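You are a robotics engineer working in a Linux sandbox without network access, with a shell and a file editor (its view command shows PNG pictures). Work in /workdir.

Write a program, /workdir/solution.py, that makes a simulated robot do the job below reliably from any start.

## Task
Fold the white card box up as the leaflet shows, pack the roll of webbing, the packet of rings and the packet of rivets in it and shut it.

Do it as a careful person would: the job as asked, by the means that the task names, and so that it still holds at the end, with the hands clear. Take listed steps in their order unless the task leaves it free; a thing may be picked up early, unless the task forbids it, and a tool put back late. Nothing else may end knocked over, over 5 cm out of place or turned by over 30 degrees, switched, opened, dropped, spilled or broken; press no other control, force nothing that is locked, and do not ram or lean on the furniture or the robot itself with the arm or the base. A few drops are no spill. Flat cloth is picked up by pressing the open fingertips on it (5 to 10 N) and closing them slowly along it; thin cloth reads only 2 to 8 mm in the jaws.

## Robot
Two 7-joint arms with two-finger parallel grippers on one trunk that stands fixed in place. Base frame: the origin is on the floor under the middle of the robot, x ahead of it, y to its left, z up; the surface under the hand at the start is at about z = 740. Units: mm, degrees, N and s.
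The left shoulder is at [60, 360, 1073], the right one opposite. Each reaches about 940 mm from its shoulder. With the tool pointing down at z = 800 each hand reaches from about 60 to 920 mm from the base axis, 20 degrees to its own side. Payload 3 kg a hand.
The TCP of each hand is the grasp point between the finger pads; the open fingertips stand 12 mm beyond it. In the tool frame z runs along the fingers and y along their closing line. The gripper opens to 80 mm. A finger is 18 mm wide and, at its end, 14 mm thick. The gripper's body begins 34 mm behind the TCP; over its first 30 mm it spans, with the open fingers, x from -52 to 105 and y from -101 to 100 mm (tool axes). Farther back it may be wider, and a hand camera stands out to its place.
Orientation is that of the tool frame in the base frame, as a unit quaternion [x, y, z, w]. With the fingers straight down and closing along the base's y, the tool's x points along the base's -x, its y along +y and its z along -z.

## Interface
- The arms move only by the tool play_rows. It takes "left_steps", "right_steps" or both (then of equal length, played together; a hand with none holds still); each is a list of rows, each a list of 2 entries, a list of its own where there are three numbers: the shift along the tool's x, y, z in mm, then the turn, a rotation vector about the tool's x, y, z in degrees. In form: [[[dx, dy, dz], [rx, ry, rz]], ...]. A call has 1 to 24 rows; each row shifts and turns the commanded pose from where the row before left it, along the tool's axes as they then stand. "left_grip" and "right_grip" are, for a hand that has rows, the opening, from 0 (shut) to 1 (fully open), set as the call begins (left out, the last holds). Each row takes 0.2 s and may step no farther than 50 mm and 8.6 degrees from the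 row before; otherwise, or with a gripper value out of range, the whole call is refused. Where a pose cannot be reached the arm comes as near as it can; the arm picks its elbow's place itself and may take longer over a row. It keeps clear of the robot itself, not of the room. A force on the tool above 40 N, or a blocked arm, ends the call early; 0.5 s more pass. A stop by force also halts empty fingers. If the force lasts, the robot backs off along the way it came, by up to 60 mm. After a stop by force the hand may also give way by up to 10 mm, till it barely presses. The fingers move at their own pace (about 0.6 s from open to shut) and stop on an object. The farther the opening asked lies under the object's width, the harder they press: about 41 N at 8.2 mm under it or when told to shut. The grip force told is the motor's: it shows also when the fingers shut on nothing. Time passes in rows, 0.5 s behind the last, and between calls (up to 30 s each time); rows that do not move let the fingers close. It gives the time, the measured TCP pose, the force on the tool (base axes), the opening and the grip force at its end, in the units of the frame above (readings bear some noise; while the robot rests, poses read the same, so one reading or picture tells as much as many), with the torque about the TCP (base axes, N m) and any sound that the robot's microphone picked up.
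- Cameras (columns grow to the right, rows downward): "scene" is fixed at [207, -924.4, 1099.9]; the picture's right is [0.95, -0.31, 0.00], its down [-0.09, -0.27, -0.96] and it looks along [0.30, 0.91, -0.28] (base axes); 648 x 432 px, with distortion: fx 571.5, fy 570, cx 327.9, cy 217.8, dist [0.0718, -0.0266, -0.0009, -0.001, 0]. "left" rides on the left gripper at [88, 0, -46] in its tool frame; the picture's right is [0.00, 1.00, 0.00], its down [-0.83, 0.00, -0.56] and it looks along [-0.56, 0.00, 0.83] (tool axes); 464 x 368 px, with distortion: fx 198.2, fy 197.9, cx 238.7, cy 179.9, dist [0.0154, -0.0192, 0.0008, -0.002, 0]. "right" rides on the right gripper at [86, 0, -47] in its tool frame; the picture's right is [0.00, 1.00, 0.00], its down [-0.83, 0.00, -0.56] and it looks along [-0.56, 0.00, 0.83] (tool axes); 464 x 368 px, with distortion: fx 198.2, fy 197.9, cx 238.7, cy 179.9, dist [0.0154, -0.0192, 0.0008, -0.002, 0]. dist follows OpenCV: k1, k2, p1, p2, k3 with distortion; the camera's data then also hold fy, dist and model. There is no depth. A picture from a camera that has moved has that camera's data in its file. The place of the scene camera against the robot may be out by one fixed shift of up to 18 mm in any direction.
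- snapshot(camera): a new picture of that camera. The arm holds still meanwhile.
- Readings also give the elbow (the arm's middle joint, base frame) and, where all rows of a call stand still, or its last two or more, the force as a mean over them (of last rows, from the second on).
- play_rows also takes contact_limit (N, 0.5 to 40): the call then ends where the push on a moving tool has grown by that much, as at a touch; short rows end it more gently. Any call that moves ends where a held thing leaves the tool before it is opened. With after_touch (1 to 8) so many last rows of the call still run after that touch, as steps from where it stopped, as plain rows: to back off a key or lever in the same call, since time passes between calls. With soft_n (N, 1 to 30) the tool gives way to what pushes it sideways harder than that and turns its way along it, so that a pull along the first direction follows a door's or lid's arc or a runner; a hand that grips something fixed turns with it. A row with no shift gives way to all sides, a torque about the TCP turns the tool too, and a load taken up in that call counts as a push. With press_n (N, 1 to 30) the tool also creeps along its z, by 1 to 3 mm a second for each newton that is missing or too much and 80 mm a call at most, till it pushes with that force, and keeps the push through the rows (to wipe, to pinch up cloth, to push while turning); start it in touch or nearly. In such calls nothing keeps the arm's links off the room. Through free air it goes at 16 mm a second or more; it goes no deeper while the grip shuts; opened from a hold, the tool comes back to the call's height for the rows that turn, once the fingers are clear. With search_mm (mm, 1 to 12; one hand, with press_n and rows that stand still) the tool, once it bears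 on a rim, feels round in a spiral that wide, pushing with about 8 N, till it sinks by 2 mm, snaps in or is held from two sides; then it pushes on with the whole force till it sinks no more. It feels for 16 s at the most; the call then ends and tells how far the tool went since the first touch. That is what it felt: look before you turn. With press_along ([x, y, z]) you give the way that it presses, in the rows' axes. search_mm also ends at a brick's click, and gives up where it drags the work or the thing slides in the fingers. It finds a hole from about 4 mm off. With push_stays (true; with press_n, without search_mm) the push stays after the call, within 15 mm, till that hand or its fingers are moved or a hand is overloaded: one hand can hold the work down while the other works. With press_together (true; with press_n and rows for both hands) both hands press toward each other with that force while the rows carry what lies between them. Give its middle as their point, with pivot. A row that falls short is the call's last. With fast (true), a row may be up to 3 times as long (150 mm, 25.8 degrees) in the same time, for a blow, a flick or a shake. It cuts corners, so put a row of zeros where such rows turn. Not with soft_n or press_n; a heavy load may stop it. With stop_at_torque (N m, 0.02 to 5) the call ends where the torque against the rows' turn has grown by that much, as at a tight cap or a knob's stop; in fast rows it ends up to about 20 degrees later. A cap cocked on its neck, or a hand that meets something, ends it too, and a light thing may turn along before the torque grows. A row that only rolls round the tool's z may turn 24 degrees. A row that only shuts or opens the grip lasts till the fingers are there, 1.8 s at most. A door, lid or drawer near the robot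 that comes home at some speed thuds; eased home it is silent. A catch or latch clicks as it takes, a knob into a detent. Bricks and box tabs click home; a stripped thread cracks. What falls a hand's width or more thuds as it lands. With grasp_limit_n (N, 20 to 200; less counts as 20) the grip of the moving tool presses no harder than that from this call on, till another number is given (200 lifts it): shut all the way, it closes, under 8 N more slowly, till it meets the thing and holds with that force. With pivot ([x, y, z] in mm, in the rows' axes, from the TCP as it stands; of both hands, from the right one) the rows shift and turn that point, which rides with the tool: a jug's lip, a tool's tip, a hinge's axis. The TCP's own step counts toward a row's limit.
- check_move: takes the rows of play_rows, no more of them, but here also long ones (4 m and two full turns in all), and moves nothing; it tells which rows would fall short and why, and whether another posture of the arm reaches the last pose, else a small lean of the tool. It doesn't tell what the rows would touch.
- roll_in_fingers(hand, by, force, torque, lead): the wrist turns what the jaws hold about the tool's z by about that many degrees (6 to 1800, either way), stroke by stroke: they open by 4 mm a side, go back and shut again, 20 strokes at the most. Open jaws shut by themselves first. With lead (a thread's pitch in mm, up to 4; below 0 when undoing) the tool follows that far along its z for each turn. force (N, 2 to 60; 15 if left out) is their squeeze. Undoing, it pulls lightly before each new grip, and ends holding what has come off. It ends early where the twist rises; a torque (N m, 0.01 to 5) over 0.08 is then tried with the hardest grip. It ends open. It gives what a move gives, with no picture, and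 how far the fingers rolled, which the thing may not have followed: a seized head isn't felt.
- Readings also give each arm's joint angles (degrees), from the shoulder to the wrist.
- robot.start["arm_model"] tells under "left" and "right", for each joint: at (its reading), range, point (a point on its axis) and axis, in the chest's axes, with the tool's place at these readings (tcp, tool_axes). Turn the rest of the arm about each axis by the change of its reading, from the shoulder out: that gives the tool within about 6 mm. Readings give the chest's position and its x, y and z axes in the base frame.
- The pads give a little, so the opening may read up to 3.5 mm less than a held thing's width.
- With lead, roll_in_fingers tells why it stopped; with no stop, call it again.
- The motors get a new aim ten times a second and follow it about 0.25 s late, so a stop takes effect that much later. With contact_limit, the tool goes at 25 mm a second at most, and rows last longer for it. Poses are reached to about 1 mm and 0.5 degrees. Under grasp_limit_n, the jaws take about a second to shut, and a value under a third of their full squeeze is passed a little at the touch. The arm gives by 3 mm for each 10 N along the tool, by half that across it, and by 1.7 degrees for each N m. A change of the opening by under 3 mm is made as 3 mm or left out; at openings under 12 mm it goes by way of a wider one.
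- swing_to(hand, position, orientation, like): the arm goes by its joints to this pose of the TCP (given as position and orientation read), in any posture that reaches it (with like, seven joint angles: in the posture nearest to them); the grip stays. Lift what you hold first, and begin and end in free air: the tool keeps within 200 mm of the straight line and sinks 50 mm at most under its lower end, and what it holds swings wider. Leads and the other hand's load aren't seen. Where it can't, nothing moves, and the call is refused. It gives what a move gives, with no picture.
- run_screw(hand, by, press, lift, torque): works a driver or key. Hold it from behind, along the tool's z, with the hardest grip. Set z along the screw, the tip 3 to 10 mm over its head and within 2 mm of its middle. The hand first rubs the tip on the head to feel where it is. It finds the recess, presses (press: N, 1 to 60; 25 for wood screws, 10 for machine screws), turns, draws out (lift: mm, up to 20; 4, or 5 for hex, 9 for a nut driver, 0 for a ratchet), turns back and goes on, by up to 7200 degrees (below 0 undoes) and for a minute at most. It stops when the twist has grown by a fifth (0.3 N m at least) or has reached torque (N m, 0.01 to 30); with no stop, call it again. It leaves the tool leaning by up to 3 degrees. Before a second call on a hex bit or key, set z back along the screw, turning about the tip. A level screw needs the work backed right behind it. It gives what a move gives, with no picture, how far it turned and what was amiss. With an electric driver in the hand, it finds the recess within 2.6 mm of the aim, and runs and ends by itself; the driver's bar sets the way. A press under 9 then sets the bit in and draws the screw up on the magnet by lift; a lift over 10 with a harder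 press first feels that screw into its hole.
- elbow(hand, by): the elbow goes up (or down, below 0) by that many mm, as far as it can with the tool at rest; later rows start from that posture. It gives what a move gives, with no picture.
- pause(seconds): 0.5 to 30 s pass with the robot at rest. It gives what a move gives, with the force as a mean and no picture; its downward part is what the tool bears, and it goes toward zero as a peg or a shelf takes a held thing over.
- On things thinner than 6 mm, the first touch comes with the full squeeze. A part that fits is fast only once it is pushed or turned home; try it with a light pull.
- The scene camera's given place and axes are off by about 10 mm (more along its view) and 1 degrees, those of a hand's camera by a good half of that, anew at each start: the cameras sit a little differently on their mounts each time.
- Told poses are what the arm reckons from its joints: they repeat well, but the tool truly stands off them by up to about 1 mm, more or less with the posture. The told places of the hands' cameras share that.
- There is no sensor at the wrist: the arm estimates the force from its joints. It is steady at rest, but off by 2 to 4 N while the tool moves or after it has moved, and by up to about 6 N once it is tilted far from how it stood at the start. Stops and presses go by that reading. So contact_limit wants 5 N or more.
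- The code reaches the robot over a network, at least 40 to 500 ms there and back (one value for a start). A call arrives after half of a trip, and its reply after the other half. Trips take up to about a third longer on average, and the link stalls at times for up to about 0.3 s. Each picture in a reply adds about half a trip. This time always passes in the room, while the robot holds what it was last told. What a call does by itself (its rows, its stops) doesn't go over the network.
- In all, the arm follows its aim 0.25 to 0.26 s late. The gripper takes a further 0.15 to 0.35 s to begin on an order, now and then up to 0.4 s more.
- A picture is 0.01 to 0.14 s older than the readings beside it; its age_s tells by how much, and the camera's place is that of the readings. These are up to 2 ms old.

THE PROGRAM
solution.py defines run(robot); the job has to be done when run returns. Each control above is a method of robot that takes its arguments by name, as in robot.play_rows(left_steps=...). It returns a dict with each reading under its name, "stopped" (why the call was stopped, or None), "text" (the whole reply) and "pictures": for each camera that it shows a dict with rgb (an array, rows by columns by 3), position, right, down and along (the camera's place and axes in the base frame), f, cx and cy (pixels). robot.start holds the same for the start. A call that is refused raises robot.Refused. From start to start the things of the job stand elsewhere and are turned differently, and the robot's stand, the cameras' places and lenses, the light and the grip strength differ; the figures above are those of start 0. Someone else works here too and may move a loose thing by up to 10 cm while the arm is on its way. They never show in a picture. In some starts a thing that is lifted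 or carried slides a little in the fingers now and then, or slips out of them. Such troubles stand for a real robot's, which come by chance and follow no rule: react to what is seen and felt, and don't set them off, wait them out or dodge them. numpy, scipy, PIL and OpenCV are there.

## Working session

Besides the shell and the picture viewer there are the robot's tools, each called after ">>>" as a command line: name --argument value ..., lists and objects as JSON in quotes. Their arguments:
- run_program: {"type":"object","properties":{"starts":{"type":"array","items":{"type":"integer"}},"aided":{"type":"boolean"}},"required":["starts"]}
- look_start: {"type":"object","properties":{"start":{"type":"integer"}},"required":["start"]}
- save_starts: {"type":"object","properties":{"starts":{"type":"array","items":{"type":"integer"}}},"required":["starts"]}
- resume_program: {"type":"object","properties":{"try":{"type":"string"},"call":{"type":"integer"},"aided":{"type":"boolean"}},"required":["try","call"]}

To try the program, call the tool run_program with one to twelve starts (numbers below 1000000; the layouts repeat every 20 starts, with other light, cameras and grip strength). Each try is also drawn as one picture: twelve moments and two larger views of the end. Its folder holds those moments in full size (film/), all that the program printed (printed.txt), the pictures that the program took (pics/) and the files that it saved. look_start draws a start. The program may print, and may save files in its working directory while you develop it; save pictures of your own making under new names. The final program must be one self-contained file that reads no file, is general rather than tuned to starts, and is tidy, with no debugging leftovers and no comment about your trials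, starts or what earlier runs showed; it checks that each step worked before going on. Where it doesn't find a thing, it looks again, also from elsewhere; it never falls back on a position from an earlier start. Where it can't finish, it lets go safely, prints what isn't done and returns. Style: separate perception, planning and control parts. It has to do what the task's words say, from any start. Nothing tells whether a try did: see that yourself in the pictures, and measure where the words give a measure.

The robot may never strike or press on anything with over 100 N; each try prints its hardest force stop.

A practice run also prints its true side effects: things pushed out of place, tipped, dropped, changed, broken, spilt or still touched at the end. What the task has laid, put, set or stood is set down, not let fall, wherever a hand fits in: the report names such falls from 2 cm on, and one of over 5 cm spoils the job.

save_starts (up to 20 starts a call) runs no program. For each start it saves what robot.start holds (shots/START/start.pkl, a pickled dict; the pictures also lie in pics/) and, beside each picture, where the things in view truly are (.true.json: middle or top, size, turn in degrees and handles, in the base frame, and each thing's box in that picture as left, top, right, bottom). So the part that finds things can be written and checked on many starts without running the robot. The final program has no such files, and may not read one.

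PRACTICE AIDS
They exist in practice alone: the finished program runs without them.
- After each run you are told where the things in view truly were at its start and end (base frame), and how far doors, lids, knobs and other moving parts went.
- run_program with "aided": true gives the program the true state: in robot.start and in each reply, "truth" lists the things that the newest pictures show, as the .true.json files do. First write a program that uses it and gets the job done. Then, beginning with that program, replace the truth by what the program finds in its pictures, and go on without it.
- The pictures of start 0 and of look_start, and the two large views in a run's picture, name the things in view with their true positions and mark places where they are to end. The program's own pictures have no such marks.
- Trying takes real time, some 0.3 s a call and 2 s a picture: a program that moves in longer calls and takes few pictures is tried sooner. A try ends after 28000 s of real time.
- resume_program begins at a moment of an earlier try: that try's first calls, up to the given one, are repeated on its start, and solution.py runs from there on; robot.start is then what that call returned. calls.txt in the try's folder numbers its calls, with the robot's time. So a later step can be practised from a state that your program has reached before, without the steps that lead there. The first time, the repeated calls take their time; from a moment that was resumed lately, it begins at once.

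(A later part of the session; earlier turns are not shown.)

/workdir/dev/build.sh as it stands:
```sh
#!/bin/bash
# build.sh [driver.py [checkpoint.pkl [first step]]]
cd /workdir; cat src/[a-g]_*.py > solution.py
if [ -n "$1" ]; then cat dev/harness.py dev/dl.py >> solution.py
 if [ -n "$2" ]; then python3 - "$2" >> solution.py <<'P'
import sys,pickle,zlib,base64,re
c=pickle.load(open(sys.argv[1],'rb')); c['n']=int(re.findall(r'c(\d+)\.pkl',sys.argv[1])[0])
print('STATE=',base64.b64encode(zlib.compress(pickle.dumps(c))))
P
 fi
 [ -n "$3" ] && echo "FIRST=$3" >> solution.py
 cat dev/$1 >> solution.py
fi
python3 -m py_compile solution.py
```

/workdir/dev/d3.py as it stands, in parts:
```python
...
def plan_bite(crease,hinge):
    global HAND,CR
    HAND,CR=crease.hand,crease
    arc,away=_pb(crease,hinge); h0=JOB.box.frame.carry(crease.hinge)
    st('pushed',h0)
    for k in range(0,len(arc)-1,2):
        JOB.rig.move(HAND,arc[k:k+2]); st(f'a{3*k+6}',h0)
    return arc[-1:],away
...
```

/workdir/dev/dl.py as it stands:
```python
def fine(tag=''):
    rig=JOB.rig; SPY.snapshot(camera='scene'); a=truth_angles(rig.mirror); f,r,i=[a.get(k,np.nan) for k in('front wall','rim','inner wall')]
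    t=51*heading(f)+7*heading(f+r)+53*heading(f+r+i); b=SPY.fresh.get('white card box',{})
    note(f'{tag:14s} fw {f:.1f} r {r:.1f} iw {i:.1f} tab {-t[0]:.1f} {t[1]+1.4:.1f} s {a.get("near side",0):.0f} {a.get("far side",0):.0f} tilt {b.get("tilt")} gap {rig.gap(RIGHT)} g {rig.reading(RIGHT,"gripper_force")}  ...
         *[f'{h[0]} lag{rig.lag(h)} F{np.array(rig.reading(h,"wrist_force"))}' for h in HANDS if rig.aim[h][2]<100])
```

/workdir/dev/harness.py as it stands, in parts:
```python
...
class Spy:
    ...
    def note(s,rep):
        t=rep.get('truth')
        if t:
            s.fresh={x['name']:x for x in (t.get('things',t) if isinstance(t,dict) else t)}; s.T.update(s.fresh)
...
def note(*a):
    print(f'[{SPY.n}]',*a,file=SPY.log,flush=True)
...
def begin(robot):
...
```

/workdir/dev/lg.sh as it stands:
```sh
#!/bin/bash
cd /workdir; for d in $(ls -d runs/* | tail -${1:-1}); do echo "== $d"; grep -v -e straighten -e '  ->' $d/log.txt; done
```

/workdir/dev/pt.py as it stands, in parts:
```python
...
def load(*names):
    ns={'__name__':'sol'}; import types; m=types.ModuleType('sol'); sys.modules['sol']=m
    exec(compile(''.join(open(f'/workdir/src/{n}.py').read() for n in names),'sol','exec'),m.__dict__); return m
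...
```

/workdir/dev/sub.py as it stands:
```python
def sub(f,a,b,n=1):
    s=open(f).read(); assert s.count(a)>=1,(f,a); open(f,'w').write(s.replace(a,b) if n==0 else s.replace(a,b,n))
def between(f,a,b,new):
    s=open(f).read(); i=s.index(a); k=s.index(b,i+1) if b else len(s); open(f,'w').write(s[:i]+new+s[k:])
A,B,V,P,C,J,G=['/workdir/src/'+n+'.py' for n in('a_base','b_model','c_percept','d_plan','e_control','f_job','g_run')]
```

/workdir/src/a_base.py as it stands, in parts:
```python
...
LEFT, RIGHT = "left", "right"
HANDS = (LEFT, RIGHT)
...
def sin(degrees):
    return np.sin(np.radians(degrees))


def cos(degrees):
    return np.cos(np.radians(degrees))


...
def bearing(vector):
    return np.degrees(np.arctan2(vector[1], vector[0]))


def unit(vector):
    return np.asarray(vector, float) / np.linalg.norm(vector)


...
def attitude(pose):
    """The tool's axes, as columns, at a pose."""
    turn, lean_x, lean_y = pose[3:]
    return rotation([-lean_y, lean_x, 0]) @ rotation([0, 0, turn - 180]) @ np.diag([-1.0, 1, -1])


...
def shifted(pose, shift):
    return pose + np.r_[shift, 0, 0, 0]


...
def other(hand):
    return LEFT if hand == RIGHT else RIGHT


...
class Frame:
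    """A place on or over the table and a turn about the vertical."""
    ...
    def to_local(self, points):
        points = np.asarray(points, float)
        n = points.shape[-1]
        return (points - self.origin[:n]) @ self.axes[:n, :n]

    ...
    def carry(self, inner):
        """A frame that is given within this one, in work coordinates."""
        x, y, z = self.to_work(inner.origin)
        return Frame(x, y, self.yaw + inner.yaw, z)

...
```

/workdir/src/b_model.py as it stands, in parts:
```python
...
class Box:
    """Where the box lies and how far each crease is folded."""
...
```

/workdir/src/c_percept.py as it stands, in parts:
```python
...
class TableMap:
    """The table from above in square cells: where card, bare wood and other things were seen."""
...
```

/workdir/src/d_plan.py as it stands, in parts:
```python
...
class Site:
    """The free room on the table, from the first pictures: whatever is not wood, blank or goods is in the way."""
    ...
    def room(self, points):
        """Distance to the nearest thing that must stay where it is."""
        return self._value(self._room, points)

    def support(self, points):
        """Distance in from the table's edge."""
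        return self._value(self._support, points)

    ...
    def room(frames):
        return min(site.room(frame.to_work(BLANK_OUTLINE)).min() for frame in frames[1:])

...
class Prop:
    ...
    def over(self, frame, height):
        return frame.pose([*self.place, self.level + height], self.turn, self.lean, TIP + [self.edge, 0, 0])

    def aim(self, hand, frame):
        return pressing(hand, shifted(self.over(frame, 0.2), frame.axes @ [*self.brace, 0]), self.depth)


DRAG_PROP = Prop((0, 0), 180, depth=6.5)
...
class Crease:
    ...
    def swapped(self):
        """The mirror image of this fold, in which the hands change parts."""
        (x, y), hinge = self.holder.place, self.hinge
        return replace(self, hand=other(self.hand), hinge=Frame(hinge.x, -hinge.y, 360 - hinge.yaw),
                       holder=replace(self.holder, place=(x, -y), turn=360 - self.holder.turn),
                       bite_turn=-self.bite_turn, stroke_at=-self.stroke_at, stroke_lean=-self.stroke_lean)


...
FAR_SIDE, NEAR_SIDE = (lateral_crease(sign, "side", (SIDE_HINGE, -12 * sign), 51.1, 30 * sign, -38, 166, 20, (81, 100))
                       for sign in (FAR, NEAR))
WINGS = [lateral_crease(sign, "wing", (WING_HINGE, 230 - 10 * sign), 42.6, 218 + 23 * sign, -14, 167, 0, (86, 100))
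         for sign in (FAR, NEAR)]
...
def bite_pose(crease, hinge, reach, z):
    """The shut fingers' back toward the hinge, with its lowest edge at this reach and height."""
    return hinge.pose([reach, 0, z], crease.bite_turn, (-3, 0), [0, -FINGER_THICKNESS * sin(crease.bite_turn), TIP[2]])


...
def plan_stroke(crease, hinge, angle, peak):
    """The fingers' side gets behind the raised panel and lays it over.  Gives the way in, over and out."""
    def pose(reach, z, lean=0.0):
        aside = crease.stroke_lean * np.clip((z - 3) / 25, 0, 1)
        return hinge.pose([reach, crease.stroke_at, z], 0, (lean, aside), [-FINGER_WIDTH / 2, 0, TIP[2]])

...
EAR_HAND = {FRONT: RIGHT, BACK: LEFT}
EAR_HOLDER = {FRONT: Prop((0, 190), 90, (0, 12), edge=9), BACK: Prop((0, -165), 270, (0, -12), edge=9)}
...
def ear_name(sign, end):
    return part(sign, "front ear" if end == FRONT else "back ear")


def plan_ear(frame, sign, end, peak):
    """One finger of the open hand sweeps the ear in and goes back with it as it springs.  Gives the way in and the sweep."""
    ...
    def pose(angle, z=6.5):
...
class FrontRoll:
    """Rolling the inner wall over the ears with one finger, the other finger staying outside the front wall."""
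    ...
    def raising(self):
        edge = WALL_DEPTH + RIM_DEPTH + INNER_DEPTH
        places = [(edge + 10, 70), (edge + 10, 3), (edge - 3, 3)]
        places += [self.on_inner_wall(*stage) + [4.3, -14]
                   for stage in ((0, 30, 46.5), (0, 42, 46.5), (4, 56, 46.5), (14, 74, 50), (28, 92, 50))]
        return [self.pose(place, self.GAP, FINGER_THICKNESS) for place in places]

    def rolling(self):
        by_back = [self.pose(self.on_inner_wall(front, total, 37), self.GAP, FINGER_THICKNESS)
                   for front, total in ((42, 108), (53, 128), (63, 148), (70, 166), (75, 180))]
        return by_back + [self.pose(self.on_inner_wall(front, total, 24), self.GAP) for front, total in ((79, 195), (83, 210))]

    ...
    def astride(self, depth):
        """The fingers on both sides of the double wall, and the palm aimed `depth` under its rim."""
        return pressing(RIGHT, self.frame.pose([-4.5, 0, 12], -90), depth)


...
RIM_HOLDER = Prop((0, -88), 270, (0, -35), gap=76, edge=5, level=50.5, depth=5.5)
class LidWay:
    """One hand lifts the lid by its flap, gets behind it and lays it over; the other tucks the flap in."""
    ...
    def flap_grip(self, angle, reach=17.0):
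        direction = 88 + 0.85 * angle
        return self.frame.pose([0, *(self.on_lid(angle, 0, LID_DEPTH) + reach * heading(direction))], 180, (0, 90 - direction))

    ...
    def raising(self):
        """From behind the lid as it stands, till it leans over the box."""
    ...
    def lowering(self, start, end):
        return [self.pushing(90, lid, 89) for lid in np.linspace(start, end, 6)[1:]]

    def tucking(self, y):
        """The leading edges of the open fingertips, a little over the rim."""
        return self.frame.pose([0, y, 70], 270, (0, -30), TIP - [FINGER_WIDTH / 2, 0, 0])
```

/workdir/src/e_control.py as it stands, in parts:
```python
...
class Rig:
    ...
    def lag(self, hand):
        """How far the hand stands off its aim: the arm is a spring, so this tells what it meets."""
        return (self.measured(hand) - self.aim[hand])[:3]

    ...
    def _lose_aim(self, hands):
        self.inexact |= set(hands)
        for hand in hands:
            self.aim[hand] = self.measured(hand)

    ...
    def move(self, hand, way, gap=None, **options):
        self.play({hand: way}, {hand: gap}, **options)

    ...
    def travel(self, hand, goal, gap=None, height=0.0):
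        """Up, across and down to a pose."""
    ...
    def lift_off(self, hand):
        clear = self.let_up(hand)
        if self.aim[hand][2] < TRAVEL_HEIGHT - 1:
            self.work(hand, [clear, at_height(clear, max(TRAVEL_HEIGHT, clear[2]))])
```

>>> resume_program --try "074_start5" --call 79 --aided true

```text
start 5: the program ran to its end; ended at 172 s after 37 calls; force stops 0; side effects: set box is still touched; picture: runs/079_start5/film.png
truly, at the start (base frame, mm): white card box middle [440.0, -10.0, 741.0], turned 12.0 degrees; roll of webbing middle [361.0, -285.0, 750.0], turned 133.0 degrees; white card box inside top [440.0, -9.0, 743.0], turned 12.0 degrees; packet of rings middle [471.0, -335.0, 750.0], turned -102.0 degrees; packet of rivets middle [576.0, 431.0, 750.0], turned 141.0 degrees; white card box right back ear middle [531.0, 124.0, 741.0], turned to 0.0 degrees (shut 90.0, open 0.0); leaflet middle [742.0, 150.0, 873.0], turned -101.0 degrees; white card box inner wall middle [476.0, -176.0, 741.0], turned to -0.0 degrees (shut 90.0, open 0.0); white card box right lid wing middle [497.0, 230.0, 741.0], turned to 0.0 degrees (shut 90.0, open 0.0); white card box back wall middle [416.0, 99.0, 741.0], turned to -0.0 degrees (shut 90.0, open 0.0); white card box right side middle [555.0, 15.0, 741.0], turned to 0.0 degrees (shut 90.0, open 0.0); white card box wall top middle [470.0, -148.0, 741.0], turned to -0.0 degrees (shut 90.0, open 0.0); white card box lid middle [393.0, 204.0, 741.0], turned to 0.0 degrees (shut 90.0, open 0.0); white card box right front ear middle [579.0, -95.0, 741.0], turned to -0.0 degrees (shut 90.0, open 0.0); white card box front wall middle [464.0, -120.0, 741.0], turned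 to -0.0 degrees (shut 90.0, open 0.0); stapler arm middle [850.0, -381.0, 781.0], turned to -0.0 degrees (shut 0.0, open 9.0)
truly, at the end (base frame, mm): white card box middle [444.0, -9.0, 741.0], turned 13.0 degrees; roll of webbing middle [548.0, 321.0, 750.0], turned 123.0 degrees; white card box inside top [444.0, -8.0, 743.0], turned 13.0 degrees; packet of rings middle [471.0, -335.0, 750.0], turned -102.0 degrees; packet of rivets middle [576.0, 431.0, 750.0], turned 141.0 degrees; white card box left side middle [331.0, -36.0, 747.0], turned to 13.5 degrees (shut 90.0, open 0.0); white card box back wall middle [418.0, 100.0, 741.0], turned to 0.1 degrees (shut 90.0, open 0.0); white card box right side middle [558.0, 18.0, 742.0], turned to 0.2 degrees (shut 90.0, open 0.0); white card box right back ear middle [532.0, 126.0, 742.0], turned to 0.1 degrees (shut 90.0, open 0.0); white card box left front ear middle [357.0, -146.0, 747.0], turned to 0.0 degrees (shut 90.0, open 0.0); white card box left back ear middle [305.0, 73.0, 747.0], turned to 0.1 degrees (shut 90.0, open 0.0); white card box front wall middle [470.0, -119.0, 742.0], turned to 0.0 degrees (shut 90.0, open 0.0); white card box right front ear middle [584.0, -92.0, 742.0], turned to 0.0 degrees (shut 90.0, open 0.0); white card box wall top middle [477.0, -147.0, 742.0], turned to -0.0 degrees (shut 90.0, open 0.0); white card box lid middle [393.0, 204.0, 742.0], turned to -0.1 degrees (shut 90.0, open 0.0); white card box right lid wing middle [497.0, 232.0, 742.0], turned to 0.0 degrees (shut 90.0, open 0.0)
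truly, parts that move: white card box right back ear turns from 90 (shut) to 0 (open) degrees: 0 at the start, 0 to 0.1 on the way, 0.1 at the end; white card box inner wall turns from 90 (shut) to 0 (open) degrees: -0 at the start, -0 to -0 on the way, -0 at the end; white card box right lid wing turns from 90 (shut) to 0 (open) degrees: 0 at the start, 0 to 0 on the way, 0 at the end; white card box back wall turns from 90 (shut) to 0 (open) degrees: -0 at the start, -0 to 0.1 on the way, 0.1 at the end; white card box right side turns from 90 (shut) to 0 (open) degrees: 0 at the start, 0 to 0.2 on the way, 0.2 at the end; white card box wall top turns from 90 (shut) to 0 (open) degrees: -0 at the start, -0 to -0 on the way, -0 at the end; white card box lid turns from 90 (shut) to 0 (open) degrees: 0 at the start, -0.1 to 0 on the way, -0.1 at the end; white card box right front ear turns from 90 (shut) to 0 (open) degrees: -0 at the start, -0 to -0 on the way, 0 at the end
the near side slipped off the finger
```

```bash
cd /workdir && bash dev/lg.sh 1 | sed 's/np.float64//g' | cut -c1-220 | tail -50
```

```text
[43] a18 ns=13 [445.0, -9.0, 741.0] 0 l lag[-6.1  0.8  7.6] F[-7.8  0.9 12.8] r lag[ 4.4  1.9 -2.5] F[10.4  2.6 -2.1] tip [43.   2.  12.2]
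[45] 
[45] a24 ns=19 [445.0, -9.0, 741.0] 0 l lag[-6.2  0.6  7.6] F[-8.   0.7 12.9] r lag[ 4.6  1.6 -1.8] F[10.5  2.9 -1.7] tip [41.5  1.7 17.1]
[47] 
[47] a30 ns=24 [445.0, -9.0, 741.0] 0 l lag[-6.3  0.6  7.6] F[-8.5  0.5 12.8] r lag[ 4.5  1.6 -1.8] F[11.   4.5 -0.8] tip [39.5  1.7 21.3]
[49] time: 165.9
left_position: [471.3, 29.1, 756.5]
left_orientation: [0.991, 0.111, -0.08, 0.01]
left_wrist_force: [8.4, 1.6, 12.9]
left_ft_torque: [0.38, -0.06, -0.01]
left_finger_gap: 70.1
left_gripper_force: 0.0
left_joint angles: [24.9, 33.3, 11.8, 125.1, 1.0, 28.2, -132.9]
left_elbow: [272.0, 243.0, 1293.0]
right_position: [304.5, -53.6, 778.8]
right_orientation: [0.779, -0.626, -0.016, 0.026]
right_wrist_force: [-9.8, -8.5, 0.5]
right_ft_torque: [-0.09, 0.32, -0.19]
right_finger_gap: 0.0
right_gripper_force: 20.3
right_joint angles: [31.8, 16.9, 15.7, 153.6, -12.4, 13.5, -43.3]
right_elbow: [190.9, -252.8, 1351.9]
right joints allow a turn about the tool's z of: [50.0, -40.0]
chest positi
[49] a36 ns=30 [445.0, -9.0, 741.0] 0 l lag[-6.4  0.5  7.6] F[-8.5  0.3 12.9] r lag[ 4.5  1.5 -1.1] F[11.4  6.2  0.5] tip [37.   1.6 26. ]
[51] 
[51] a42 ns=33 [445.0, -9.0, 741.0] 0 l lag[-6.6  0.7  7.5] F[-8.9  0.5 12.4] r lag[ 5.9  1.6 -2.2] F[12.2  5.8  2.7] tip [35.4  1.7 28.5]
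[53] time: 168.2
left_position: [471.5, 29.1, 756.4]
left_orientation: [0.991, 0.111, -0.08, 0.01]
left_wrist_force: [8.7, 1.4, 12.6]
left_ft_torque: [0.39, -0.07, -0.04]
left_finger_gap: 70.1
left_gripper_force: 0.3
left_joint angles: [24.9, 33.3, 11.8, 125.1, 1.0, 28.2, -132.9]
left_elbow: [272.0, 243.0, 1293.0]
right_position: [306.1, -53.4, 781.3]
right_orientation: [0.779, -0.626, -0.016, 0.025]
right_wrist_force: [-10.7, -8.0, 2.7]
right_ft_torque: [0.11, 0.37, -0.28]
right_finger_gap: 0.0
right_gripper_force: 20.3
right_joint angles: [29.1, 16.8, 17.8, 153.4, -14.4, 14.0, -42.1]
right_elbow: [193.2, -257.0, 1353.0]
right joints allow a turn about the tool's z of: [0.0, 0.0]
chest position:
[53] a48 ns=33 [445.0, -9.0, 741.0] 0 l lag[-6.6  0.6  7.5] F[-8.8  0.5 12.6] r lag[ 9.   1.7 -5.5] F[12.2  5.5  2.7] tip [35.3  1.8 28.5]
[55] 
[55] a54 ns=33 [445.0, -9.0, 741.0] 0 l lag[-6.6  0.6  7.5] F[-8.9  0.3 12.8] r lag[12.6  1.7 -8.3] F[12.1  5.3  2.8] tip [35.3  1.7 28.6]
[56]    left -0.2
```

View /workdir/runs/078_start5/pics/139_scene.png

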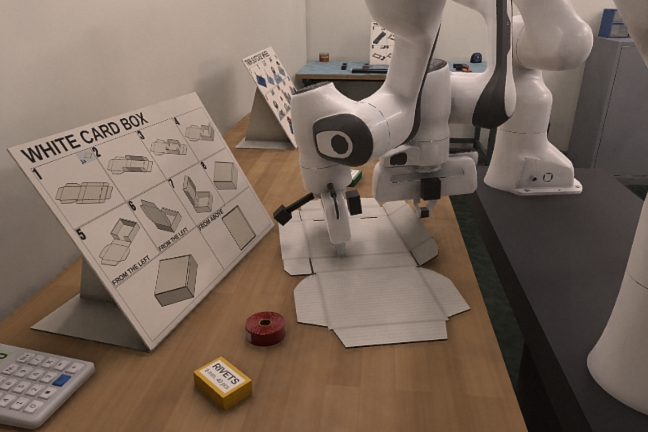

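```bash
cd /workdir && cat > dev/arm.py <<'E'
"""offline arm model: IK with upright elbow, rough link shapes"""
import sys,pickle,numpy as np
sys.path.insert(0,'/workdir/dev')
from pt import load
from scipy.optimize import least_squares
from scipy.spatial import cKDTree
S=load('a_base','b_model','c_percept','d_plan')
AM=pickle.load(open('/workdir/shots/0/start.pkl','rb'))['arm_model']['right']
AX=np.array(AM['axis']); AX/=np.linalg.norm(AX,axis=1)[:,None]; PT=np.array(AM['point'])+[0,0,333]; Q0=np.array(AM['at']); RG=np.array(AM['range'])
TCP=np.array(AM['tcp'])+[0,0,333]; TA=np.array(AM['tool_axes']).T
def rod(a,t):
    K=np.array([[0,-a[2],a[1]],[a[2],0,-a[0]],[-a[1],a[0],0]]); return np.eye(3)+np.sin(t)*K+(1-np.cos(t))*K@K
def fk(q):
    R=np.eye(3); t=np.zeros(3); out=[]
    for a,p,d in zip(AX,PT,np.radians(q-Q0)):
        r=rod(a,d); t=R@(p-r@p)+t; R=R@r; out.append((R,t))
    return out
def M(pose): return pose*[1,-1,1,-1,1,-1]+[0,0,0,360,0,0]
def ik(hand,pose,q=None,swivel=0):
    if hand=='left': pose=M(pose)
    A=S.attitude(pose)
    def f(q):
        o=fk(q); R,t=o[6]; E=o[2][0]@PT[3]+o[2][1]-PT[0]; W=o[4][0]@PT[5]+o[4][1]-PT[0]
        n=np.array([-W[1],W[0],0])/np.hypot(*W[:2]); D=(R@TA)@A.T
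        return np.r_[R@TCP+t-pose[:3],300*np.array([D[2,1]-D[1,2],D[0,2]-D[2,0],D[1,0]-D[0,1]]),.02*(E@n+swivel)]
    if q is None:
        b=S.bearing(pose[:2]-PT[0,:2]); q=np.array([b,25,0,125,0,30,np.clip(b-(pose[3]-180),-200,110)])
    r=least_squares(f,np.clip(q,RG[:,0]+2.1,RG[:,1]-2.1),bounds=(RG[:,0]+2,RG[:,1]-2),xtol=1e-4,ftol=1e-4,max_nfev=40)
    return r.x,np.linalg.norm(r.fun[:6])
def cyl(c,a,r,l0,l1,d=7):
    a=S.unit(a); u=S.unit(np.cross(a,[.3,.5,.8])); v=np.cross(a,u); P=[]
    for rr,ls in [(r,np.linspace(l0,l1,int(abs(l1-l0)/d)+2))]+[(x,(l0,l1)) for x in np.arange(0.1,r,d)]:
        th=np.linspace(0,2*np.pi,int(6.3*rr/d)+1,endpoint=False)
        for l in ls: P.append(c+l*a+rr*(np.outer(np.cos(th),u)+np.outer(np.sin(th),v)))
    return np.vstack(P)
def boxp(c,A,lo,hi,d=7):
    g=np.stack(np.meshgrid(*[np.linspace(a,b,int((b-a)/d)+2) for a,b in zip(lo,hi)],indexing='ij'),-1).reshape(-1,3)
    return c+g[((g==lo)|(g==hi)).any(1)]@A.T
W=PT[5]; y6=AX[5]; z5=AX[4]; x5=np.cross(y6,z5)
L5=np.vstack([cyl(W,y6,50,45,115),cyl(W,y6,35,115,128),boxp(W,np.c_[x5,y6,z5],[-35,60,-150],[35,112,0]),boxp(W,np.c_[x5,y6,z5],[-40,30,-220],[40,85,-150]),cyl(W,z5,55,-330,-200)])
L6=np.vstack([cyl(W,y6,48,-50,45),cyl(PT[6],AX[6],44,-189,-55)])
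HAND=np.vstack([cyl(PT[6],AX[6],44,-55,0),boxp(TCP,TA,[-32,-101,-100],[32,101,-34]),boxp(TCP,TA,[32,-20,-70],[105,20,-34]),boxp(TCP,TA,[-52,-20,-64],[-32,20,-34])])
def shape(hand,q):
    o=fk(q); P=[L@o[k][0].T+o[k][1] for k,L in((4,L5),(5,L6),(6,HAND))]
    return [p*[1,-1,1] for p in P] if hand=='left' else P
def clear(ql,qr):
    a,b=shape('left',ql),shape('right',qr); la=np.concatenate([[k]*len(p) for k,p in zip('56h',a)]); lb=np.concatenate([[k]*len(p) for k,p in zip('56h',b)])
    d,i=cKDTree(np.vstack(a)).query(np.vstack(b),distance_upper_bound=120); k=d.argmin()
    return (d[k],la[i[k]]+lb[k]) if np.isfinite(d[k]) else (120,'--')
if __name__=='__main__':
    ql=np.array([24.9,33.3,11.8,125.1,1.0,28.2,-132.9]); qr=np.array([29.1,16.8,17.8,153.4,-14.4,14.0,-42.1])
    for q in(ql,qr): R,t=fk(q)[6]; print(R@TCP+t)
    print(clear(ql,qr),clear(ql,np.array([31.8,16.9,15.7,153.6,-12.4,13.5,-43.3])))
    f=S.Frame(440,-10,12.5); c=S.NEAR_SIDE.swapped(); q1,e=ik('left',c.holder.over(f,0)); print(q1,e)
    for p in S.plan_bite(c,f.carry(c.hinge))[0][::3]: q2,e=ik('right',p); print(q2,round(e,1),clear(q1,q2))
E
time python3 dev/arm.py
```

```text
[472.44 -29.46  16.61]
[306.7  -52.93  41.37]
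(np.float64(3.95611382450945), '56') (np.float64(4.584056165783817), '56')
[  38.42   32.65    0.02  124.61   15.62   29.99 -143.11] 2.355753601769061e-06
[ 54.03  20.56   0.03 153.42  13.51   8.49 -61.85] 0.0 (np.float64(0.9206047688412379), '56')
[ 53.6   19.16   0.03 153.78  11.93   9.52 -60.68] 0.0 (np.float64(1.2010709704045932), '56')
[ 53.12  17.87   0.04 153.93  10.57  10.64 -59.78] 0.0 (np.float64(0.4182872291846452), '56')
[ 52.6   16.75   0.04 153.89   9.42  11.81 -59.14] 0.0 (np.float64(1.1283715223804347), '56')
[ 52.04  15.82   0.04 153.65   8.48  12.98 -58.74] 0.0 (np.float64(0.8778661738811758), '56')
[ 51.45  15.11   0.04 153.23   7.71  14.11 -58.54] 0.0 (np.float64(0.6695700623235556), '56')
[ 50.84  14.64   0.04 152.65   7.09  15.17 -58.51] 0.0 (np.float64(0.6704449618648785), '5h')
real	0m1.114s
user	0m1.013s
sys	0m0.143s
```

```bash
cd /workdir && cat > dev/feas.py <<'E'
from arm import *
from dataclasses import replace
L,R='left','right'
def crease_phase(c,f,peak=168):
    h=f.carry(c.hinge); arc,away=S.plan_bite(c,h); wi,ov,wo=S.plan_stroke(c,h,30,peak)
    mv=[S.bite_pose(c,h,c.depth-18,8),S.bite_pose(c,h,c.depth+4,8),arc[6],arc[-1],away[0]]
    if c.name=='inner wall':
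        r=S.FrontRoll(h); mv+=r.raising()[:2]+r.rolling()[::2]+[r.astride(0)]
    else: mv+=wi+ov[2::5]+[ov[-1],wo[-1]]
    return S.other(c.hand),c.holder.over(f,0),c.hand,mv
def phases(f):
    P={}
    for c in(S.FAR_SIDE,*S.WINGS,S.FLAP,S.INNER_WALL): P[c.name]=crease_phase(c,f)
    for e in(S.FRONT,S.BACK):
        for s in(1,-1):
            wi,sw=S.plan_ear(f,s,e,160); h=S.EAR_HAND[e]; P[S.ear_name(s,e)]=(S.other(h),S.EAR_HOLDER[e].over(f,0),h,wi+sw[:26:4]+sw[-1:])
    w=S.LidWay(S.Box(f,{'back wall':19,'lid':2}))
    P['lift']=(R,S.RIM_HOLDER.over(f,0),L,[w.flap_grip(0,60),w.flap_grip(0),w.flap_grip(30),w.flap_grip(57)])
    P['raise']=(R,S.RIM_HOLDER.over(f,0),L,w.raising()[::2]+w.raising()[-1:])
    P['tuck']=(R,w.tucking(-71.5),L,w.lowering(72,78.5)[::4])
    return P
def ev(ph,sw=0):
    hh,hp,mh,mv=ph; qh,eh=ik(hh,hp,swivel=sw); q=None; worst=(999,'',0); err=eh; j4=[qh[3]]
    for k,p in enumerate(mv):
        q,e=ik(mh,p,q,swivel=sw); err=max(err,e); j4.append(q[3]); c=clear(*((qh,q) if hh==L else (q,qh))); worst=min(worst,(c[0],c[1],k))
    return f'{worst[0]:3.0f}{worst[1]}@{worst[2]:<2d}'+(f' !{err:3.0f}' if err>1 else f' {min(j4):3.0f}' if min(j4)<45 else f' {max(j4):3.0f}' if max(j4)>165 else '    ').ljust(5)
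if __name__=='__main__':
    fs=[S.Frame(*a) for a in((355,-105,-5),(390,-105,-5),(390,-105,-10),(423,-105,-10),(480,-105,-10),(540,-105,-10),(580,-105,-10),(610,-105,-5),(610,-120,-15))]
    Ps=[phases(f) for f in fs]
    print(' '*15,*[f'{f.x},{f.y},{f.yaw}'.ljust(13) for f in fs])
    for n in Ps[0]: print(n.ljust(15),*[ev(P[n]) for P in Ps],flush=True)
E
cd dev; time python3 feas.py
```

```text
                355,-105,-5   390,-105,-5   390,-105,-10  423,-105,-10  480,-105,-10  540,-105,-10  580,-105,-10  610,-105,-5   610,-120,-15 
far side          165@12        065@11        1h5@0         065@0         065@11        065@4         065@10        165@8         065@10     
far wing          065@11        065@11        065@2         065@13        065@4         065@13  39    165@0  ! 24   165@4  ! 42   0hh@14 ! 46
near wing         065@10 172    065@8  169    065@7  167    165@2  !140   065@7         165@6  !  8   065@14 ! 32   065@4  ! 29   065@0      
flap              1hh@12        155@12        155@13        1hh@10        155@13        055@13        055@11        055@12        055@12     
inner wall       4255@11 172   2855@11 172   495h@9  172   3355@11 170   3255@11       2955@11       2755@11       2255@11       2855@11     
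far front ear    4655@9        5455@9        5655@9        5755@9        6455@9        6955@9        7155@9        7155@9        7255@9      
near front ear   2055@7  ! 37  2255@7  ! 13  3955@7  ! 11  465h@1  172   505h@1  169   535h@1        545h@1        605h@1        545h@1      
far back ear     33h5@1        1555@9        1055@9         255@9         455@9        1955@9        2655@9        3455@9   41   2555@9  ! 20
near back ear    62h6@1        63h6@1        63h6@1        61h6@1        50h5@1        35h5@1        27h5@1        26h5@1        26h5@1      
lift             3765@3        3165@3        3565@3        2965@3        2165@3        2365@3        2465@3        2965@3        2865@3      
raise            65hh@6        65hh@5        65hh@6        65hh@6        65hh@6        6255@6        5655@6        5755@6        4255@6      
tuck             25hh@1        25hh@1        25hh@1        25hh@1        25hh@1        1955@1        1355@1        1955@1         155@1      
real	0m33.596s
user	0m33.503s
sys	0m0.071s
```

```bash
cd /workdir && cat > dev/feas2.py <<'E'
from feas import *
def ev2(ph,swh,swm):
    hh,hp,mh,mv=ph; qh,eh=ik(hh,hp,swivel=swh); q=None; cs=[]; err=eh
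    for k,p in enumerate(mv):
        q,e=ik(mh,p,q,swivel=swm); err=max(err,e); cs.append(clear(*((qh,q) if hh==L else (q,qh))))
    return ' '.join(f'{min(g)[0]:3.0f}{min(g)[1]}' for g in(cs[:5],cs[5:]))+(f'!{err:3.0f}' if err>1 else '    ')
def lean(c,l): return replace(c,holder=replace(c.holder,lean=(np.sign(c.holder.lean[0])*l,0)))
if __name__=='__main__':
  for name,c,f in(('ns5',S.NEAR_SIDE.swapped(),S.Frame(440,-10,12.5)),('ns6',S.NEAR_SIDE,S.Frame(396,-14,-25)),('ns0',S.NEAR_SIDE,S.Frame(493,-49,0)),('fs',S.FAR_SIDE,S.Frame(480,-105,-10)),('fw',S.WINGS[0],S.Frame(480,-105,-10)),('nw',S.WINGS[1],S.Frame(480,-105,-10))):
    for l in(10,20):
        print(name,l,*[f'|{sw} '+ev2(crease_phase(lean(c,l),f),*((sw,40) if c.hinge.x<0 else (40,sw))) for sw in(-80,0,40,80,120,160,200)],flush=True)
E
cd dev; time python3 feas2.py
```

```text
ns5 10 |-80   156   056     |0   056   056     |40   156   156     |80  1056   156     |120  19hh   256     |160  19hh   366     |200  19hh   466    
ns5 20 |-80   156   056     |0   956   156     |40  1656   056     |80  2756   156     |120  29hh   156     |160  29hh   256     |200  29hh   356    
ns6 10 |-80   165   065     |0   065   165     |40   965   165     |80  19hh  1066     |120  19hh  1066     |160  19hh  1066     |200  19hh  1066    
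ns6 20 |-80   265   065     |0  1365   165     |40  1865   165     |80  29hh   265     |120  29hh  1165     |160  29hh  35hh     |200  29hh  35hh    
ns0 10 |-80   165   066     |0   165   065     |40   065   065     |80   165   065     |120   265   065     |160   265   165     |200   265   165    
ns0 20 |-80   165   055     |0   165   065     |40   165   065     |80  1665   065     |120  2165   065     |160  2365   165     |200  2265   165    
fs 10 |-80   165   065     |0   165   065     |40   165   165     |80  1265   0hh     |120  1465   1hh     |160  1965   165     |200  19hh   1hh    
fs 20 |-80  2565   065     |0  1565   1hh     |40  2765   1hh     |80  29hh   1hh     |120  29hh   3hh     |160  29hh   1hh     |200  29hh   1hh    
fw 10 |-80   165   0hh     |0   065   065     |40   165   065     |80   065   165     |120   865   0hh     |160   765   0hh     |200   565   1hh    
fw 20 |-80   155   065     |0   255   1hh     |40  18hh   165     |80  18hh   165     |120  18hh   1hh     |160  18hh   1hh     |200  18hh   1hh    
nw 10 |-80   165   065     |0   065   065     |40   165   165     |80   9hh   165     |120   9hh   265     |160   9hh   166     |200   9hh   266    
nw 20 |-80   165   065     |0   865   065     |40  1665   065     |80  18hh   165     |120  18hh   165     |160  18hh   165     |200  18hh   165    
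real	0m47.661s
user	0m47.321s
sys	0m0.104s
```

```bash
cd /workdir/dev && cat > t6.py <<'E'
from feas2 import *
f=S.Frame(480,-105,-10); hh,hp,mh,mv=crease_phase(lean(S.FAR_SIDE,20),f); qh,_=ik(hh,hp,swivel=40); q=None
for p in mv:
    q,e=ik(mh,p,q,swivel=120); a,b=np.vstack(shape('left',qh)),np.vstack(shape('right',q)); d,i=cKDTree(a).query(b); k=d.argmin()
    print(np.r_[f.to_local(p[:3]),p[3:]].round(),q.round(),clear(qh,q),f.to_local(b[k]).round())
E
python3 t6.py
```

```text
[138. -12.  21. 260.  -3.   1.] [ -4.  41.  24. 115. -37.  29. -33.] (np.float64(34.85180363920102), 'hh') [34.  7. 69.]
[160. -12.  21. 260.  -3.   1.] [-18.  50.  39. 109. -53.  38. -26.] (np.float64(56.72835792094079), 'hh') [56.  7. 69.]
[145. -12.  29. 260.  -3.   1.] [-20.  48.  41. 112. -55.  38. -24.] (np.float64(42.30905255158312), 'hh') [42.  7. 71.]
[128. -12.  51. 260.  -3.   1.] [-21.  44.  43. 116. -53.  38. -23.] (np.float64(28.772453684214515), 'hh') [25.  7. 79.]
[136. -12.  64. 260.  -3.   1.] [-22.  43.  44. 115. -51.  40. -25.] (np.float64(40.08556922393981), 'hh') [33.  7. 92.]
[160. -52.  75. 350.  -2. -12.] [-21.  47.  47. 105. -51.  64.  61.] (np.float64(76.40313793181141), 'hh') [ 57. -24. 109.]
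[160. -50.  16. 350.  -0.  -1.] [-20.  52.  42. 106. -54.  52.  63.] (np.float64(65.4094549475665), 'hh') [ 57. -22.  68.]
[144. -51.  21. 350.  -0.  -3.] [-20.  51.  42. 107. -51.  56.  62.] (np.float64(53.80402116592436), 'hh') [ 43. -21.  71.]
[130. -52.  40. 350.  -2. -12.] [-20.  48.  44. 108. -48.  61.  60.] (np.float64(47.83516390377157), 'hh') [ 30. -24.  81.]
[110. -52.  52. 350.  -2. -12.] [-19.  47.  45. 109. -46.  65.  60.] (np.float64(39.39273938307268), 'hh') [ 12. -23.  97.]
[ 92. -52.  52. 350.   2. -12.] [-19.  46.  45. 109. -42.  67.  58.] (np.float64(29.850746268490422), 'hh') [ -3. -23. 103.]
[ 77. -52.  44. 350.   6. -13.] [-18.  47.  44. 110. -41.  68.  57.] (np.float64(16.41784604467765), 'hh') [-16. -23.  99.]
[ 66. -52.  30. 350.   6.  -9.] [-17.  48.  43. 110. -40.  68.  58.] (np.float64(4.008717916816046), 'hh') [-26. -21.  88.]
[ 63. -51.  22. 350.   7.  -5.] [-16.  48.  42. 111. -39.  66.  58.] (np.float64(3.197905317181558), 'hh') [-26. -39.  86.]
[ 63. -51.  22. 350.   7.  -5.] [-16.  48.  42. 111. -39.  66.  58.] (np.float64(3.191728068936158), 'hh') [-26. -39.  86.]
[126. -52.  73. 350.  -2. -12.] [-22.  45.  47. 108. -43.  64.  57.] (np.float64(57.57512512042256), 'hh') [ 28. -25. 120.]
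```

```bash
cd /workdir/dev && python3 - <<'E'
from sub import *
sub('arm.py',"300*np.array([D[2,1]-D[1,2],D[0,2]-D[2,0],D[1,0]-D[0,1]]),.02*(E@n+swivel)]","200*(D-np.eye(3)).ravel(),.02*(E@n+swivel)]")
sub('arm.py',"r.fun[:6]","r.fun[:-1]")
sub('arm.py',"    r=least_squares(f,","    else: q=np.r_[q[:6],np.clip(S.bearing(pose[:2]-PT[0,:2])-(pose[3]-180),-200,110)]\n    r=least_squares(f,")
E
python3 feas2.py; sed -i 's/ev(P\[n\])/ev(P[n],40)/' feas.py; python3 feas.py
```

```text
ns5 10 |-80   056   05h     |0   056   256     |40   156  115h     |80  1556  26hh     |120  19hh  26hh     |160  19hh  26hh     |200  19hh  26hh    
ns5 20 |-80   156   556     |0   956  1456     |40  1656  2656     |80  2756  35hh     |120  29hh  35hh     |160  29hh  35hh     |200  29hh  35hh    
ns6 10 |-80   165   165     |0   065   155     |40   965  1455     |80  19hh  26hh     |120  19hh  26hh     |160  19hh  26hh     |200  19hh  26hh    
ns6 20 |-80   265   665     |0  1365  1665     |40  1865  3065     |80  29hh  35hh     |120  29hh  35hh     |160  29hh  35hh     |200  29hh  35hh    
ns0 10 |-80   165   165     |0   165   065     |40   065   165     |80   165   965     |120   465  15h5     |160   765  19h5     |200   965  21h5    
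ns0 20 |-80   165   065     |0   165   765     |40   165  1265     |80  1665  2265     |120  1865  3065     |160  2465  35hh     |200  2965  35hh    
fs 10 |-80   165   165     |0   165   065     |40   165   165     |80  1365   965     |120  19hh  26hh     |160  19hh  26hh     |200  19hh  26hh    
fs 20 |-80  1965  2065     |0  1565   465     |40  2765  1265     |80  29hh  3065     |120  29hh  35hh     |160  29hh  35hh     |200  29hh  35hh    
fw 10 |-80   165   065     |0   165   165     |40   165   165     |80   665   365     |120   9hh  10hh     |160   9hh  10hh     |200   765  10hh    
fw 20 |-80   065   055     |0   155   155     |40  18hh   955     |80  18hh  2055     |120  18hh  21hh     |160  18hh  21hh     |200  18hh  21hh    
nw 10 |-80   065   065     |0   065   165     |40   165   155     |80   9hh  16h5     |120   9hh  19h5     |160   9hh  20h5     |200   9hh  23h5    
nw 20 |-80   165   255     |0   865  1165     |40  1665  2265     |80  18hh  30hh     |120  18hh  30hh     |160  18hh  30hh     |200  18hh  30hh    
                355,-105,-5   390,-105,-5   390,-105,-10  423,-105,-10  480,-105,-10  540,-105,-10  580,-105,-10  610,-105,-5   610,-120,-15 
far side          165@12        165@13        165@12        165@14        165@3         065@12        065@4         065@4         165@2      
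far wing          165@14        165@3         065@12        165@14        165@14        165@4   41    065@0  ! 21   065@3  ! 37   065@1  ! 41
near wing         165@3  172    165@3  172    265@3  172    165@3  171    165@3         165@3         165@3         0h5@3         165@3      
flap              656@12       13hh@3        13hh@3        13hh@3        13hh@3         455@14        155@13        155@14        155@13     
inner wall        955@11 172   50hh@11 172   50hh@11 172   50hh@11 170   50hh@11       50hh@11       50hh@11       50hh@11       50hh@11     
far front ear    9655@9       10155@9       11455@9       11455@9       11255@9       11155@9       11055@9       11355@9       10755@9      
near front ear   1855@7  ! 32  2255@8  ! 11  555h@1  !  9  625h@1  172   675h@1  168   705h@1        715h@1        795h@1        685h@1      
far back ear     28h5@1        3955@9        36h5@1        1955@9        3355@9        5855@9        7155@9        7255@9   39   5455@9  ! 17
near back ear    60h6@1        63h6@1        63h6@1        60h5@1        38h5@1        32h5@1        38h5@1        38h5@1        44h5@1      
lift             4765@3        4065@3        4665@3        3965@3        2765@3        2565@3        2865@3        3165@3        2965@3      
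raise            65hh@5        65hh@5        65hh@6        65hh@6        65hh@6        65hh@6        65hh@5        65hh@5        5855@6      
tuck             25hh@1        25hh@1        25hh@1        25hh@1        25hh@1        25hh@1        25hh@1        25hh@1        1455@0      
```

```bash
cd /workdir && ls runs/*/c0[12]*.pkl | tr '\n' ' '; cat > dev/t7.py <<'E'
from arm import *
import glob
for f in sorted(glob.glob('/workdir/runs/074*/c020.pkl')):
    c=pickle.load(open(f,'rb')); s=S.Site.__new__(S.Site); s.map=S.TableMap([]); s._room,s._support=[x.astype(float) for x in c['site']]
    xs=np.arange(100,1100,4.)
    print(f,np.round(c['box'][:3]))
    print('  edge',[(y,int(xs[np.argmax(s.support(np.c_[xs,0*xs+y])>0)])) for y in(-400,-200,0,200,400)])
    print('  room',[(y,int(xs[60+np.argmax(s.room(np.c_[xs,0*xs+y])[60:]<0)])) for y in range(-400,401,50)])
E
cd dev; python3 t7.py; python3 - <<'E'
import json,glob
for n in range(20):
    T={}
    for f in glob.glob(f'/workdir/shots/{n}/pics/*.true.json')+glob.glob(f'/workdir/shots/{n}/*.true.json'):
        t=json.load(open(f)); t=t.get('things',t) if isinstance(t,dict) else t
        for x in t: T[x['name']]=x
    b=T['white card box']; print(n,b['centre'][:2],b['yaw'],[(k,v['centre'][:2],v.get('yaw')) for k,v in T.items() if k=='leaflet'])
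E
```

```text
runs/052_start19/c020.pkl runs/052_start4/c020.pkl runs/052_start5/c020.pkl runs/053_start4/c020.pkl runs/058_start4/c020.pkl runs/074_start13/c020.pkl runs/074_start19/c020.pkl runs/074_start5/c020.pkl runs/074_start6/c020.pkl /workdir/runs/074_start13/c020.pkl [ 481. -235.   10.]
  edge [(-400, 280), (-200, 280), (0, 280), (200, 280), (400, 280)]
  room [(-400, 980), (-350, 788), (-300, 704), (-250, 708), (-200, 708), (-150, 708), (-100, 708), (-50, 708), (0, 712), (50, 712), (100, 884), (150, 984), (200, 984), (250, 980), (300, 888), (350, 804), (400, 812)]
/workdir/runs/074_start19/c020.pkl [677. -31.  24.]
  edge [(-400, 472), (-200, 472), (0, 472), (200, 472), (400, 476)]
  room [(-400, 1076), (-350, 340), (-300, 340), (-250, 888), (-200, 888), (-150, 892), (-100, 892), (-50, 892), (0, 896), (50, 896), (100, 896), (150, 900), (200, 340), (250, 340), (300, 340), (350, 340), (400, 1000)]
/workdir/runs/074_start5/c020.pkl [440. -10.  13.]
  edge [(-400, 232), (-200, 228), (0, 228), (200, 228), (400, 228)]
  room [(-400, 844), (-350, 828), (-300, 932), (-250, 932), (-200, 928), (-150, 928), (-100, 892), (-50, 684), (0, 616), (50, 628), (100, 636), (150, 644), (200, 656), (250, 664), (300, 672), (350, 684), (400, 820)]
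/workdir/runs/074_start6/c020.pkl [396. -14. -25.]
  edge [(-400, 232), (-200, 228), (0, 228), (200, 228), (400, 228)]
  room [(-400, 844), (-350, 828), (-300, 932), (-250, 932), (-200, 932), (-150, 928), (-100, 660), (-50, 656), (0, 652), (50, 648), (100, 648), (150, 644), (200, 640), (250, 636), (300, 632), (350, 932), (400, 816)]
0 [493.0, -49.0] 0.0 []
1 [481.0, -182.0] 4.0 [('leaflet', [746.0, 41.0], -93.0)]
2 [535.0, -139.0] 12.0 []
3 [465.0, -39.0] 13.0 []
4 [475.0, 110.0] 157.0 []
5 [440.0, -10.0] 12.0 [('leaflet', [742.0, 150.0], -101.0)]
6 [396.0, -14.0] -25.0 [('leaflet', [738.0, 109.0], -86.0)]
7 [582.0, -99.0] 151.0 []
8 [527.0, 5.0] -19.0 []
9 [450.0, -105.0] 10.0 [('leaflet', [755.0, -32.0], -102.0)]
10 [459.0, -1.0] -14.0 []
11 [478.0, -83.0] 19.0 [('leaflet', [767.0, 61.0], -92.0)]
12 [486.0, -74.0] 26.0 []
13 [481.0, -237.0] 11.0 [('leaflet', [800.0, -132.0], -91.0)]
14 [443.0, -92.0] -13.0 []
15 [533.0, -4.0] 160.0 []
16 [429.0, -54.0] -14.0 [('leaflet', [751.0, 107.0], -77.0)]
17 [567.0, 88.0] 20.0 [('leaflet', [866.0, 133.0], -88.0)]
18 [443.0, -159.0] 2.0 [('leaflet', [782.0, 10.0], -89.0)]
19 [678.0, -32.0] 24.0 []
```

```bash
cd /workdir && cat > dev/d3.py <<'E'
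def run(robot):
    j=begin(robot); rig=j.rig; rig._lose_aim(HANDS)
    def where():
        SPY.snapshot(camera='scene'); t=SPY.fresh['white card box']; return Frame(t['centre'][0],t['centre'][1],t['yaw'])
    f=where()
    for depth,mm,opt,d in((3.5,4,{},(0,50)),(3.5,10,{},(0,50)),(3.5,4,{},(0,-50)),(3.5,4,{},(-40,0)),(3.5,4,{},(40,0)),(1,4,dict(press_n=6),(0,50)),(1,4,dict(press_n=6),(0,-50)),(1,4,dict(press_n=6),(-40,0)),(1,4,dict(press_n=6),(40,0)),(5,2,{},(0,-40))):
        prop=replace(DRAG_PROP,depth=depth)
        try:
            rig.travel(RIGHT,prop.over(f,6),prop.gap); rig.move(RIGHT,[prop.over(f,.5),prop.aim(RIGHT,f)],mm=2)
            if opt: rig.move(RIGHT,[rig.aim[RIGHT]]*4,**opt)
            l0,F0=rig.lag(RIGHT),rig.load(RIGHT)
            rig.move(RIGHT,[shifted(rig.aim[RIGHT],[*d,0])],mm=mm,**opt); r='ok'
        except Trouble as e: r=str(e)[:70]
        l1,F1=rig.lag(RIGHT),rig.load(RIGHT); g=where(); note(depth,mm,opt,d,'moved',g.origin-f.origin,g.yaw-f.yaw,l0,F0,l1,F1,r); f=g
        if opt: rig._lose_aim([RIGHT])
        rig.lift_off(RIGHT)
E
bash dev/build.sh d3.py runs/074_start13/c020.pkl
```

```text
(no output)
```

>>> resume_program --try "074_start13" --call 23 --aided true

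```text
start 13: the program ran to its end; ended at 137 s after 71 calls; force stops 5, the hardest at 40 N; side effects: none; picture: runs/080_start13/film.png
truly, at the start (base frame, mm): white card box middle [481.0, -237.0, 741.0], turned 11.0 degrees; roll of webbing middle [401.0, -491.0, 750.0], turned 87.0 degrees; white card box inside top [481.0, -235.0, 743.0], turned 11.0 degrees; packet of rings middle [605.0, -533.0, 750.0], turned 63.0 degrees; packet of rivets middle [580.0, 285.0, 750.0], turned 132.0 degrees; white card box left front ear middle [386.0, -368.0, 741.0], turned to -0.0 degrees (shut 90.0, open 0.0); white card box right lid wing middle [545.0, 2.0, 741.0], turned to 0.0 degrees (shut 90.0, open 0.0); leaflet middle [800.0, -132.0, 873.0], turned -91.0 degrees; white card box left side middle [366.0, -258.0, 741.0], turned to 0.0 degrees (shut 90.0, open 0.0); white card box wall top middle [507.0, -375.0, 741.0], turned to -0.0 degrees (shut 90.0, open 0.0); white card box front wall middle [501.0, -347.0, 741.0], turned to -0.0 degrees (shut 90.0, open 0.0); white card box right back ear middle [576.0, -105.0, 741.0], turned to 0.0 degrees (shut 90.0, open 0.0); white card box inner wall middle [512.0, -403.0, 741.0], turned to -0.0 degrees (shut 90.0, open 0.0); white card box lid middle [441.0, -21.0, 741.0], turned to 0.0 degrees (shut 90.0, open 0.0); white card box lid flap middle [422.0, 80.0, 741.0], turned to 0.0 degrees (shut 90.0, open 0.0); white card box back wall middle [460.0, -126.0, 741.0], turned to -0.0 degrees (shut 90.0, open 0.0)
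truly, at the end (base frame, mm): white card box middle [454.0, -248.0, 741.0], turned 9.0 degrees; roll of webbing middle [401.0, -491.0, 750.0], turned 87.0 degrees; white card box inside top [454.0, -246.0, 743.0], turned 9.0 degrees; packet of rings middle [605.0, -533.0, 750.0], turned 63.0 degrees; packet of rivets middle [580.0, 285.0, 750.0], turned 132.0 degrees; white card box front wall middle [471.0, -358.0, 742.0], turned to 0.0 degrees (shut 90.0, open 0.0); white card box left side middle [338.0, -265.0, 742.0], turned to 0.1 degrees (shut 90.0, open 0.0); white card box right side middle [570.0, -230.0, 742.0], turned to 0.2 degrees (shut 90.0, open 0.0); white card box back wall middle [437.0, -137.0, 741.0], turned to 0.0 degrees (shut 90.0, open 0.0); white card box wall top middle [475.0, -387.0, 742.0], turned to 0.0 degrees (shut 90.0, open 0.0); white card box left front ear middle [355.0, -377.0, 742.0], turned to 0.0 degrees (shut 90.0, open 0.0); white card box right front ear middle [587.0, -341.0, 742.0], turned to 0.0 degrees (shut 90.0, open 0.0); white card box inner wall middle [480.0, -415.0, 742.0], turned to 0.0 degrees (shut 90.0, open 0.0); white card box left back ear middle [321.0, -155.0, 742.0], turned to 0.2 degrees (shut 90.0, open 0.0); white card box right back ear middle [552.0, -119.0, 742.0], turned to 0.2 degrees (shut 90.0, open 0.0); white card box lid middle [420.0, -31.0, 741.0], turned to -0.0 degrees (shut 90.0, open 0.0)
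truly, parts that move: white card box left front ear turns from 90 (shut) to 0 (open) degrees: -0 at the start, -0 to -0 on the way, 0 at the end; white card box right lid wing turns from 90 (shut) to 0 (open) degrees: 0 at the start, 0 to 0 on the way, 0 at the end; white card box left side turns from 90 (shut) to 0 (open) degrees: 0 at the start, 0 to 0.1 on the way, 0.1 at the end; white card box wall top turns from 90 (shut) to 0 (open) degrees: -0 at the start, -0 to -0 on the way, 0 at the end; white card box front wall turns from 90 (shut) to 0 (open) degrees: -0 at the start, -0 to -0 on the way, 0 at the end; white card box right back ear turns from 90 (shut) to 0 (open) degrees: 0 at the start, 0 to 0.2 on the way, 0.2 at the end; white card box inner wall turns from 90 (shut) to 0 (open) degrees: -0 at the start, -0 to -0 on the way, 0 at the end; white card box lid turns from 90 (shut) to 0 (open) degrees: 0 at the start, 0 to 0 on the way, -0 at the end
[26] STOP [] stopped in row 6 (right hand): the force on the tool passed its limit at 40 N (the readings are from after the stop); the commanded pose is 
[33] STOP [] stopped in row 2 (right hand): the force on the tool passed its limit at 40 N (the readings are from after the stop); the commanded pose is 
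[50] STOP [] stopped in row 3 (right hand): the force on the tool passed its limit at 40 N (the readings are from after the stop); the commanded pose is 
[82] STOP [] stopped in row 10 (right hand): the force on the tool passed its limit at 40 N (the readings are from after the stop); the commanded pose is
[89] STOP [] stopped in row 10 (right hand): the force on the tool passed its limit at 40 N (the readings are from after the stop); the commanded pose is
```

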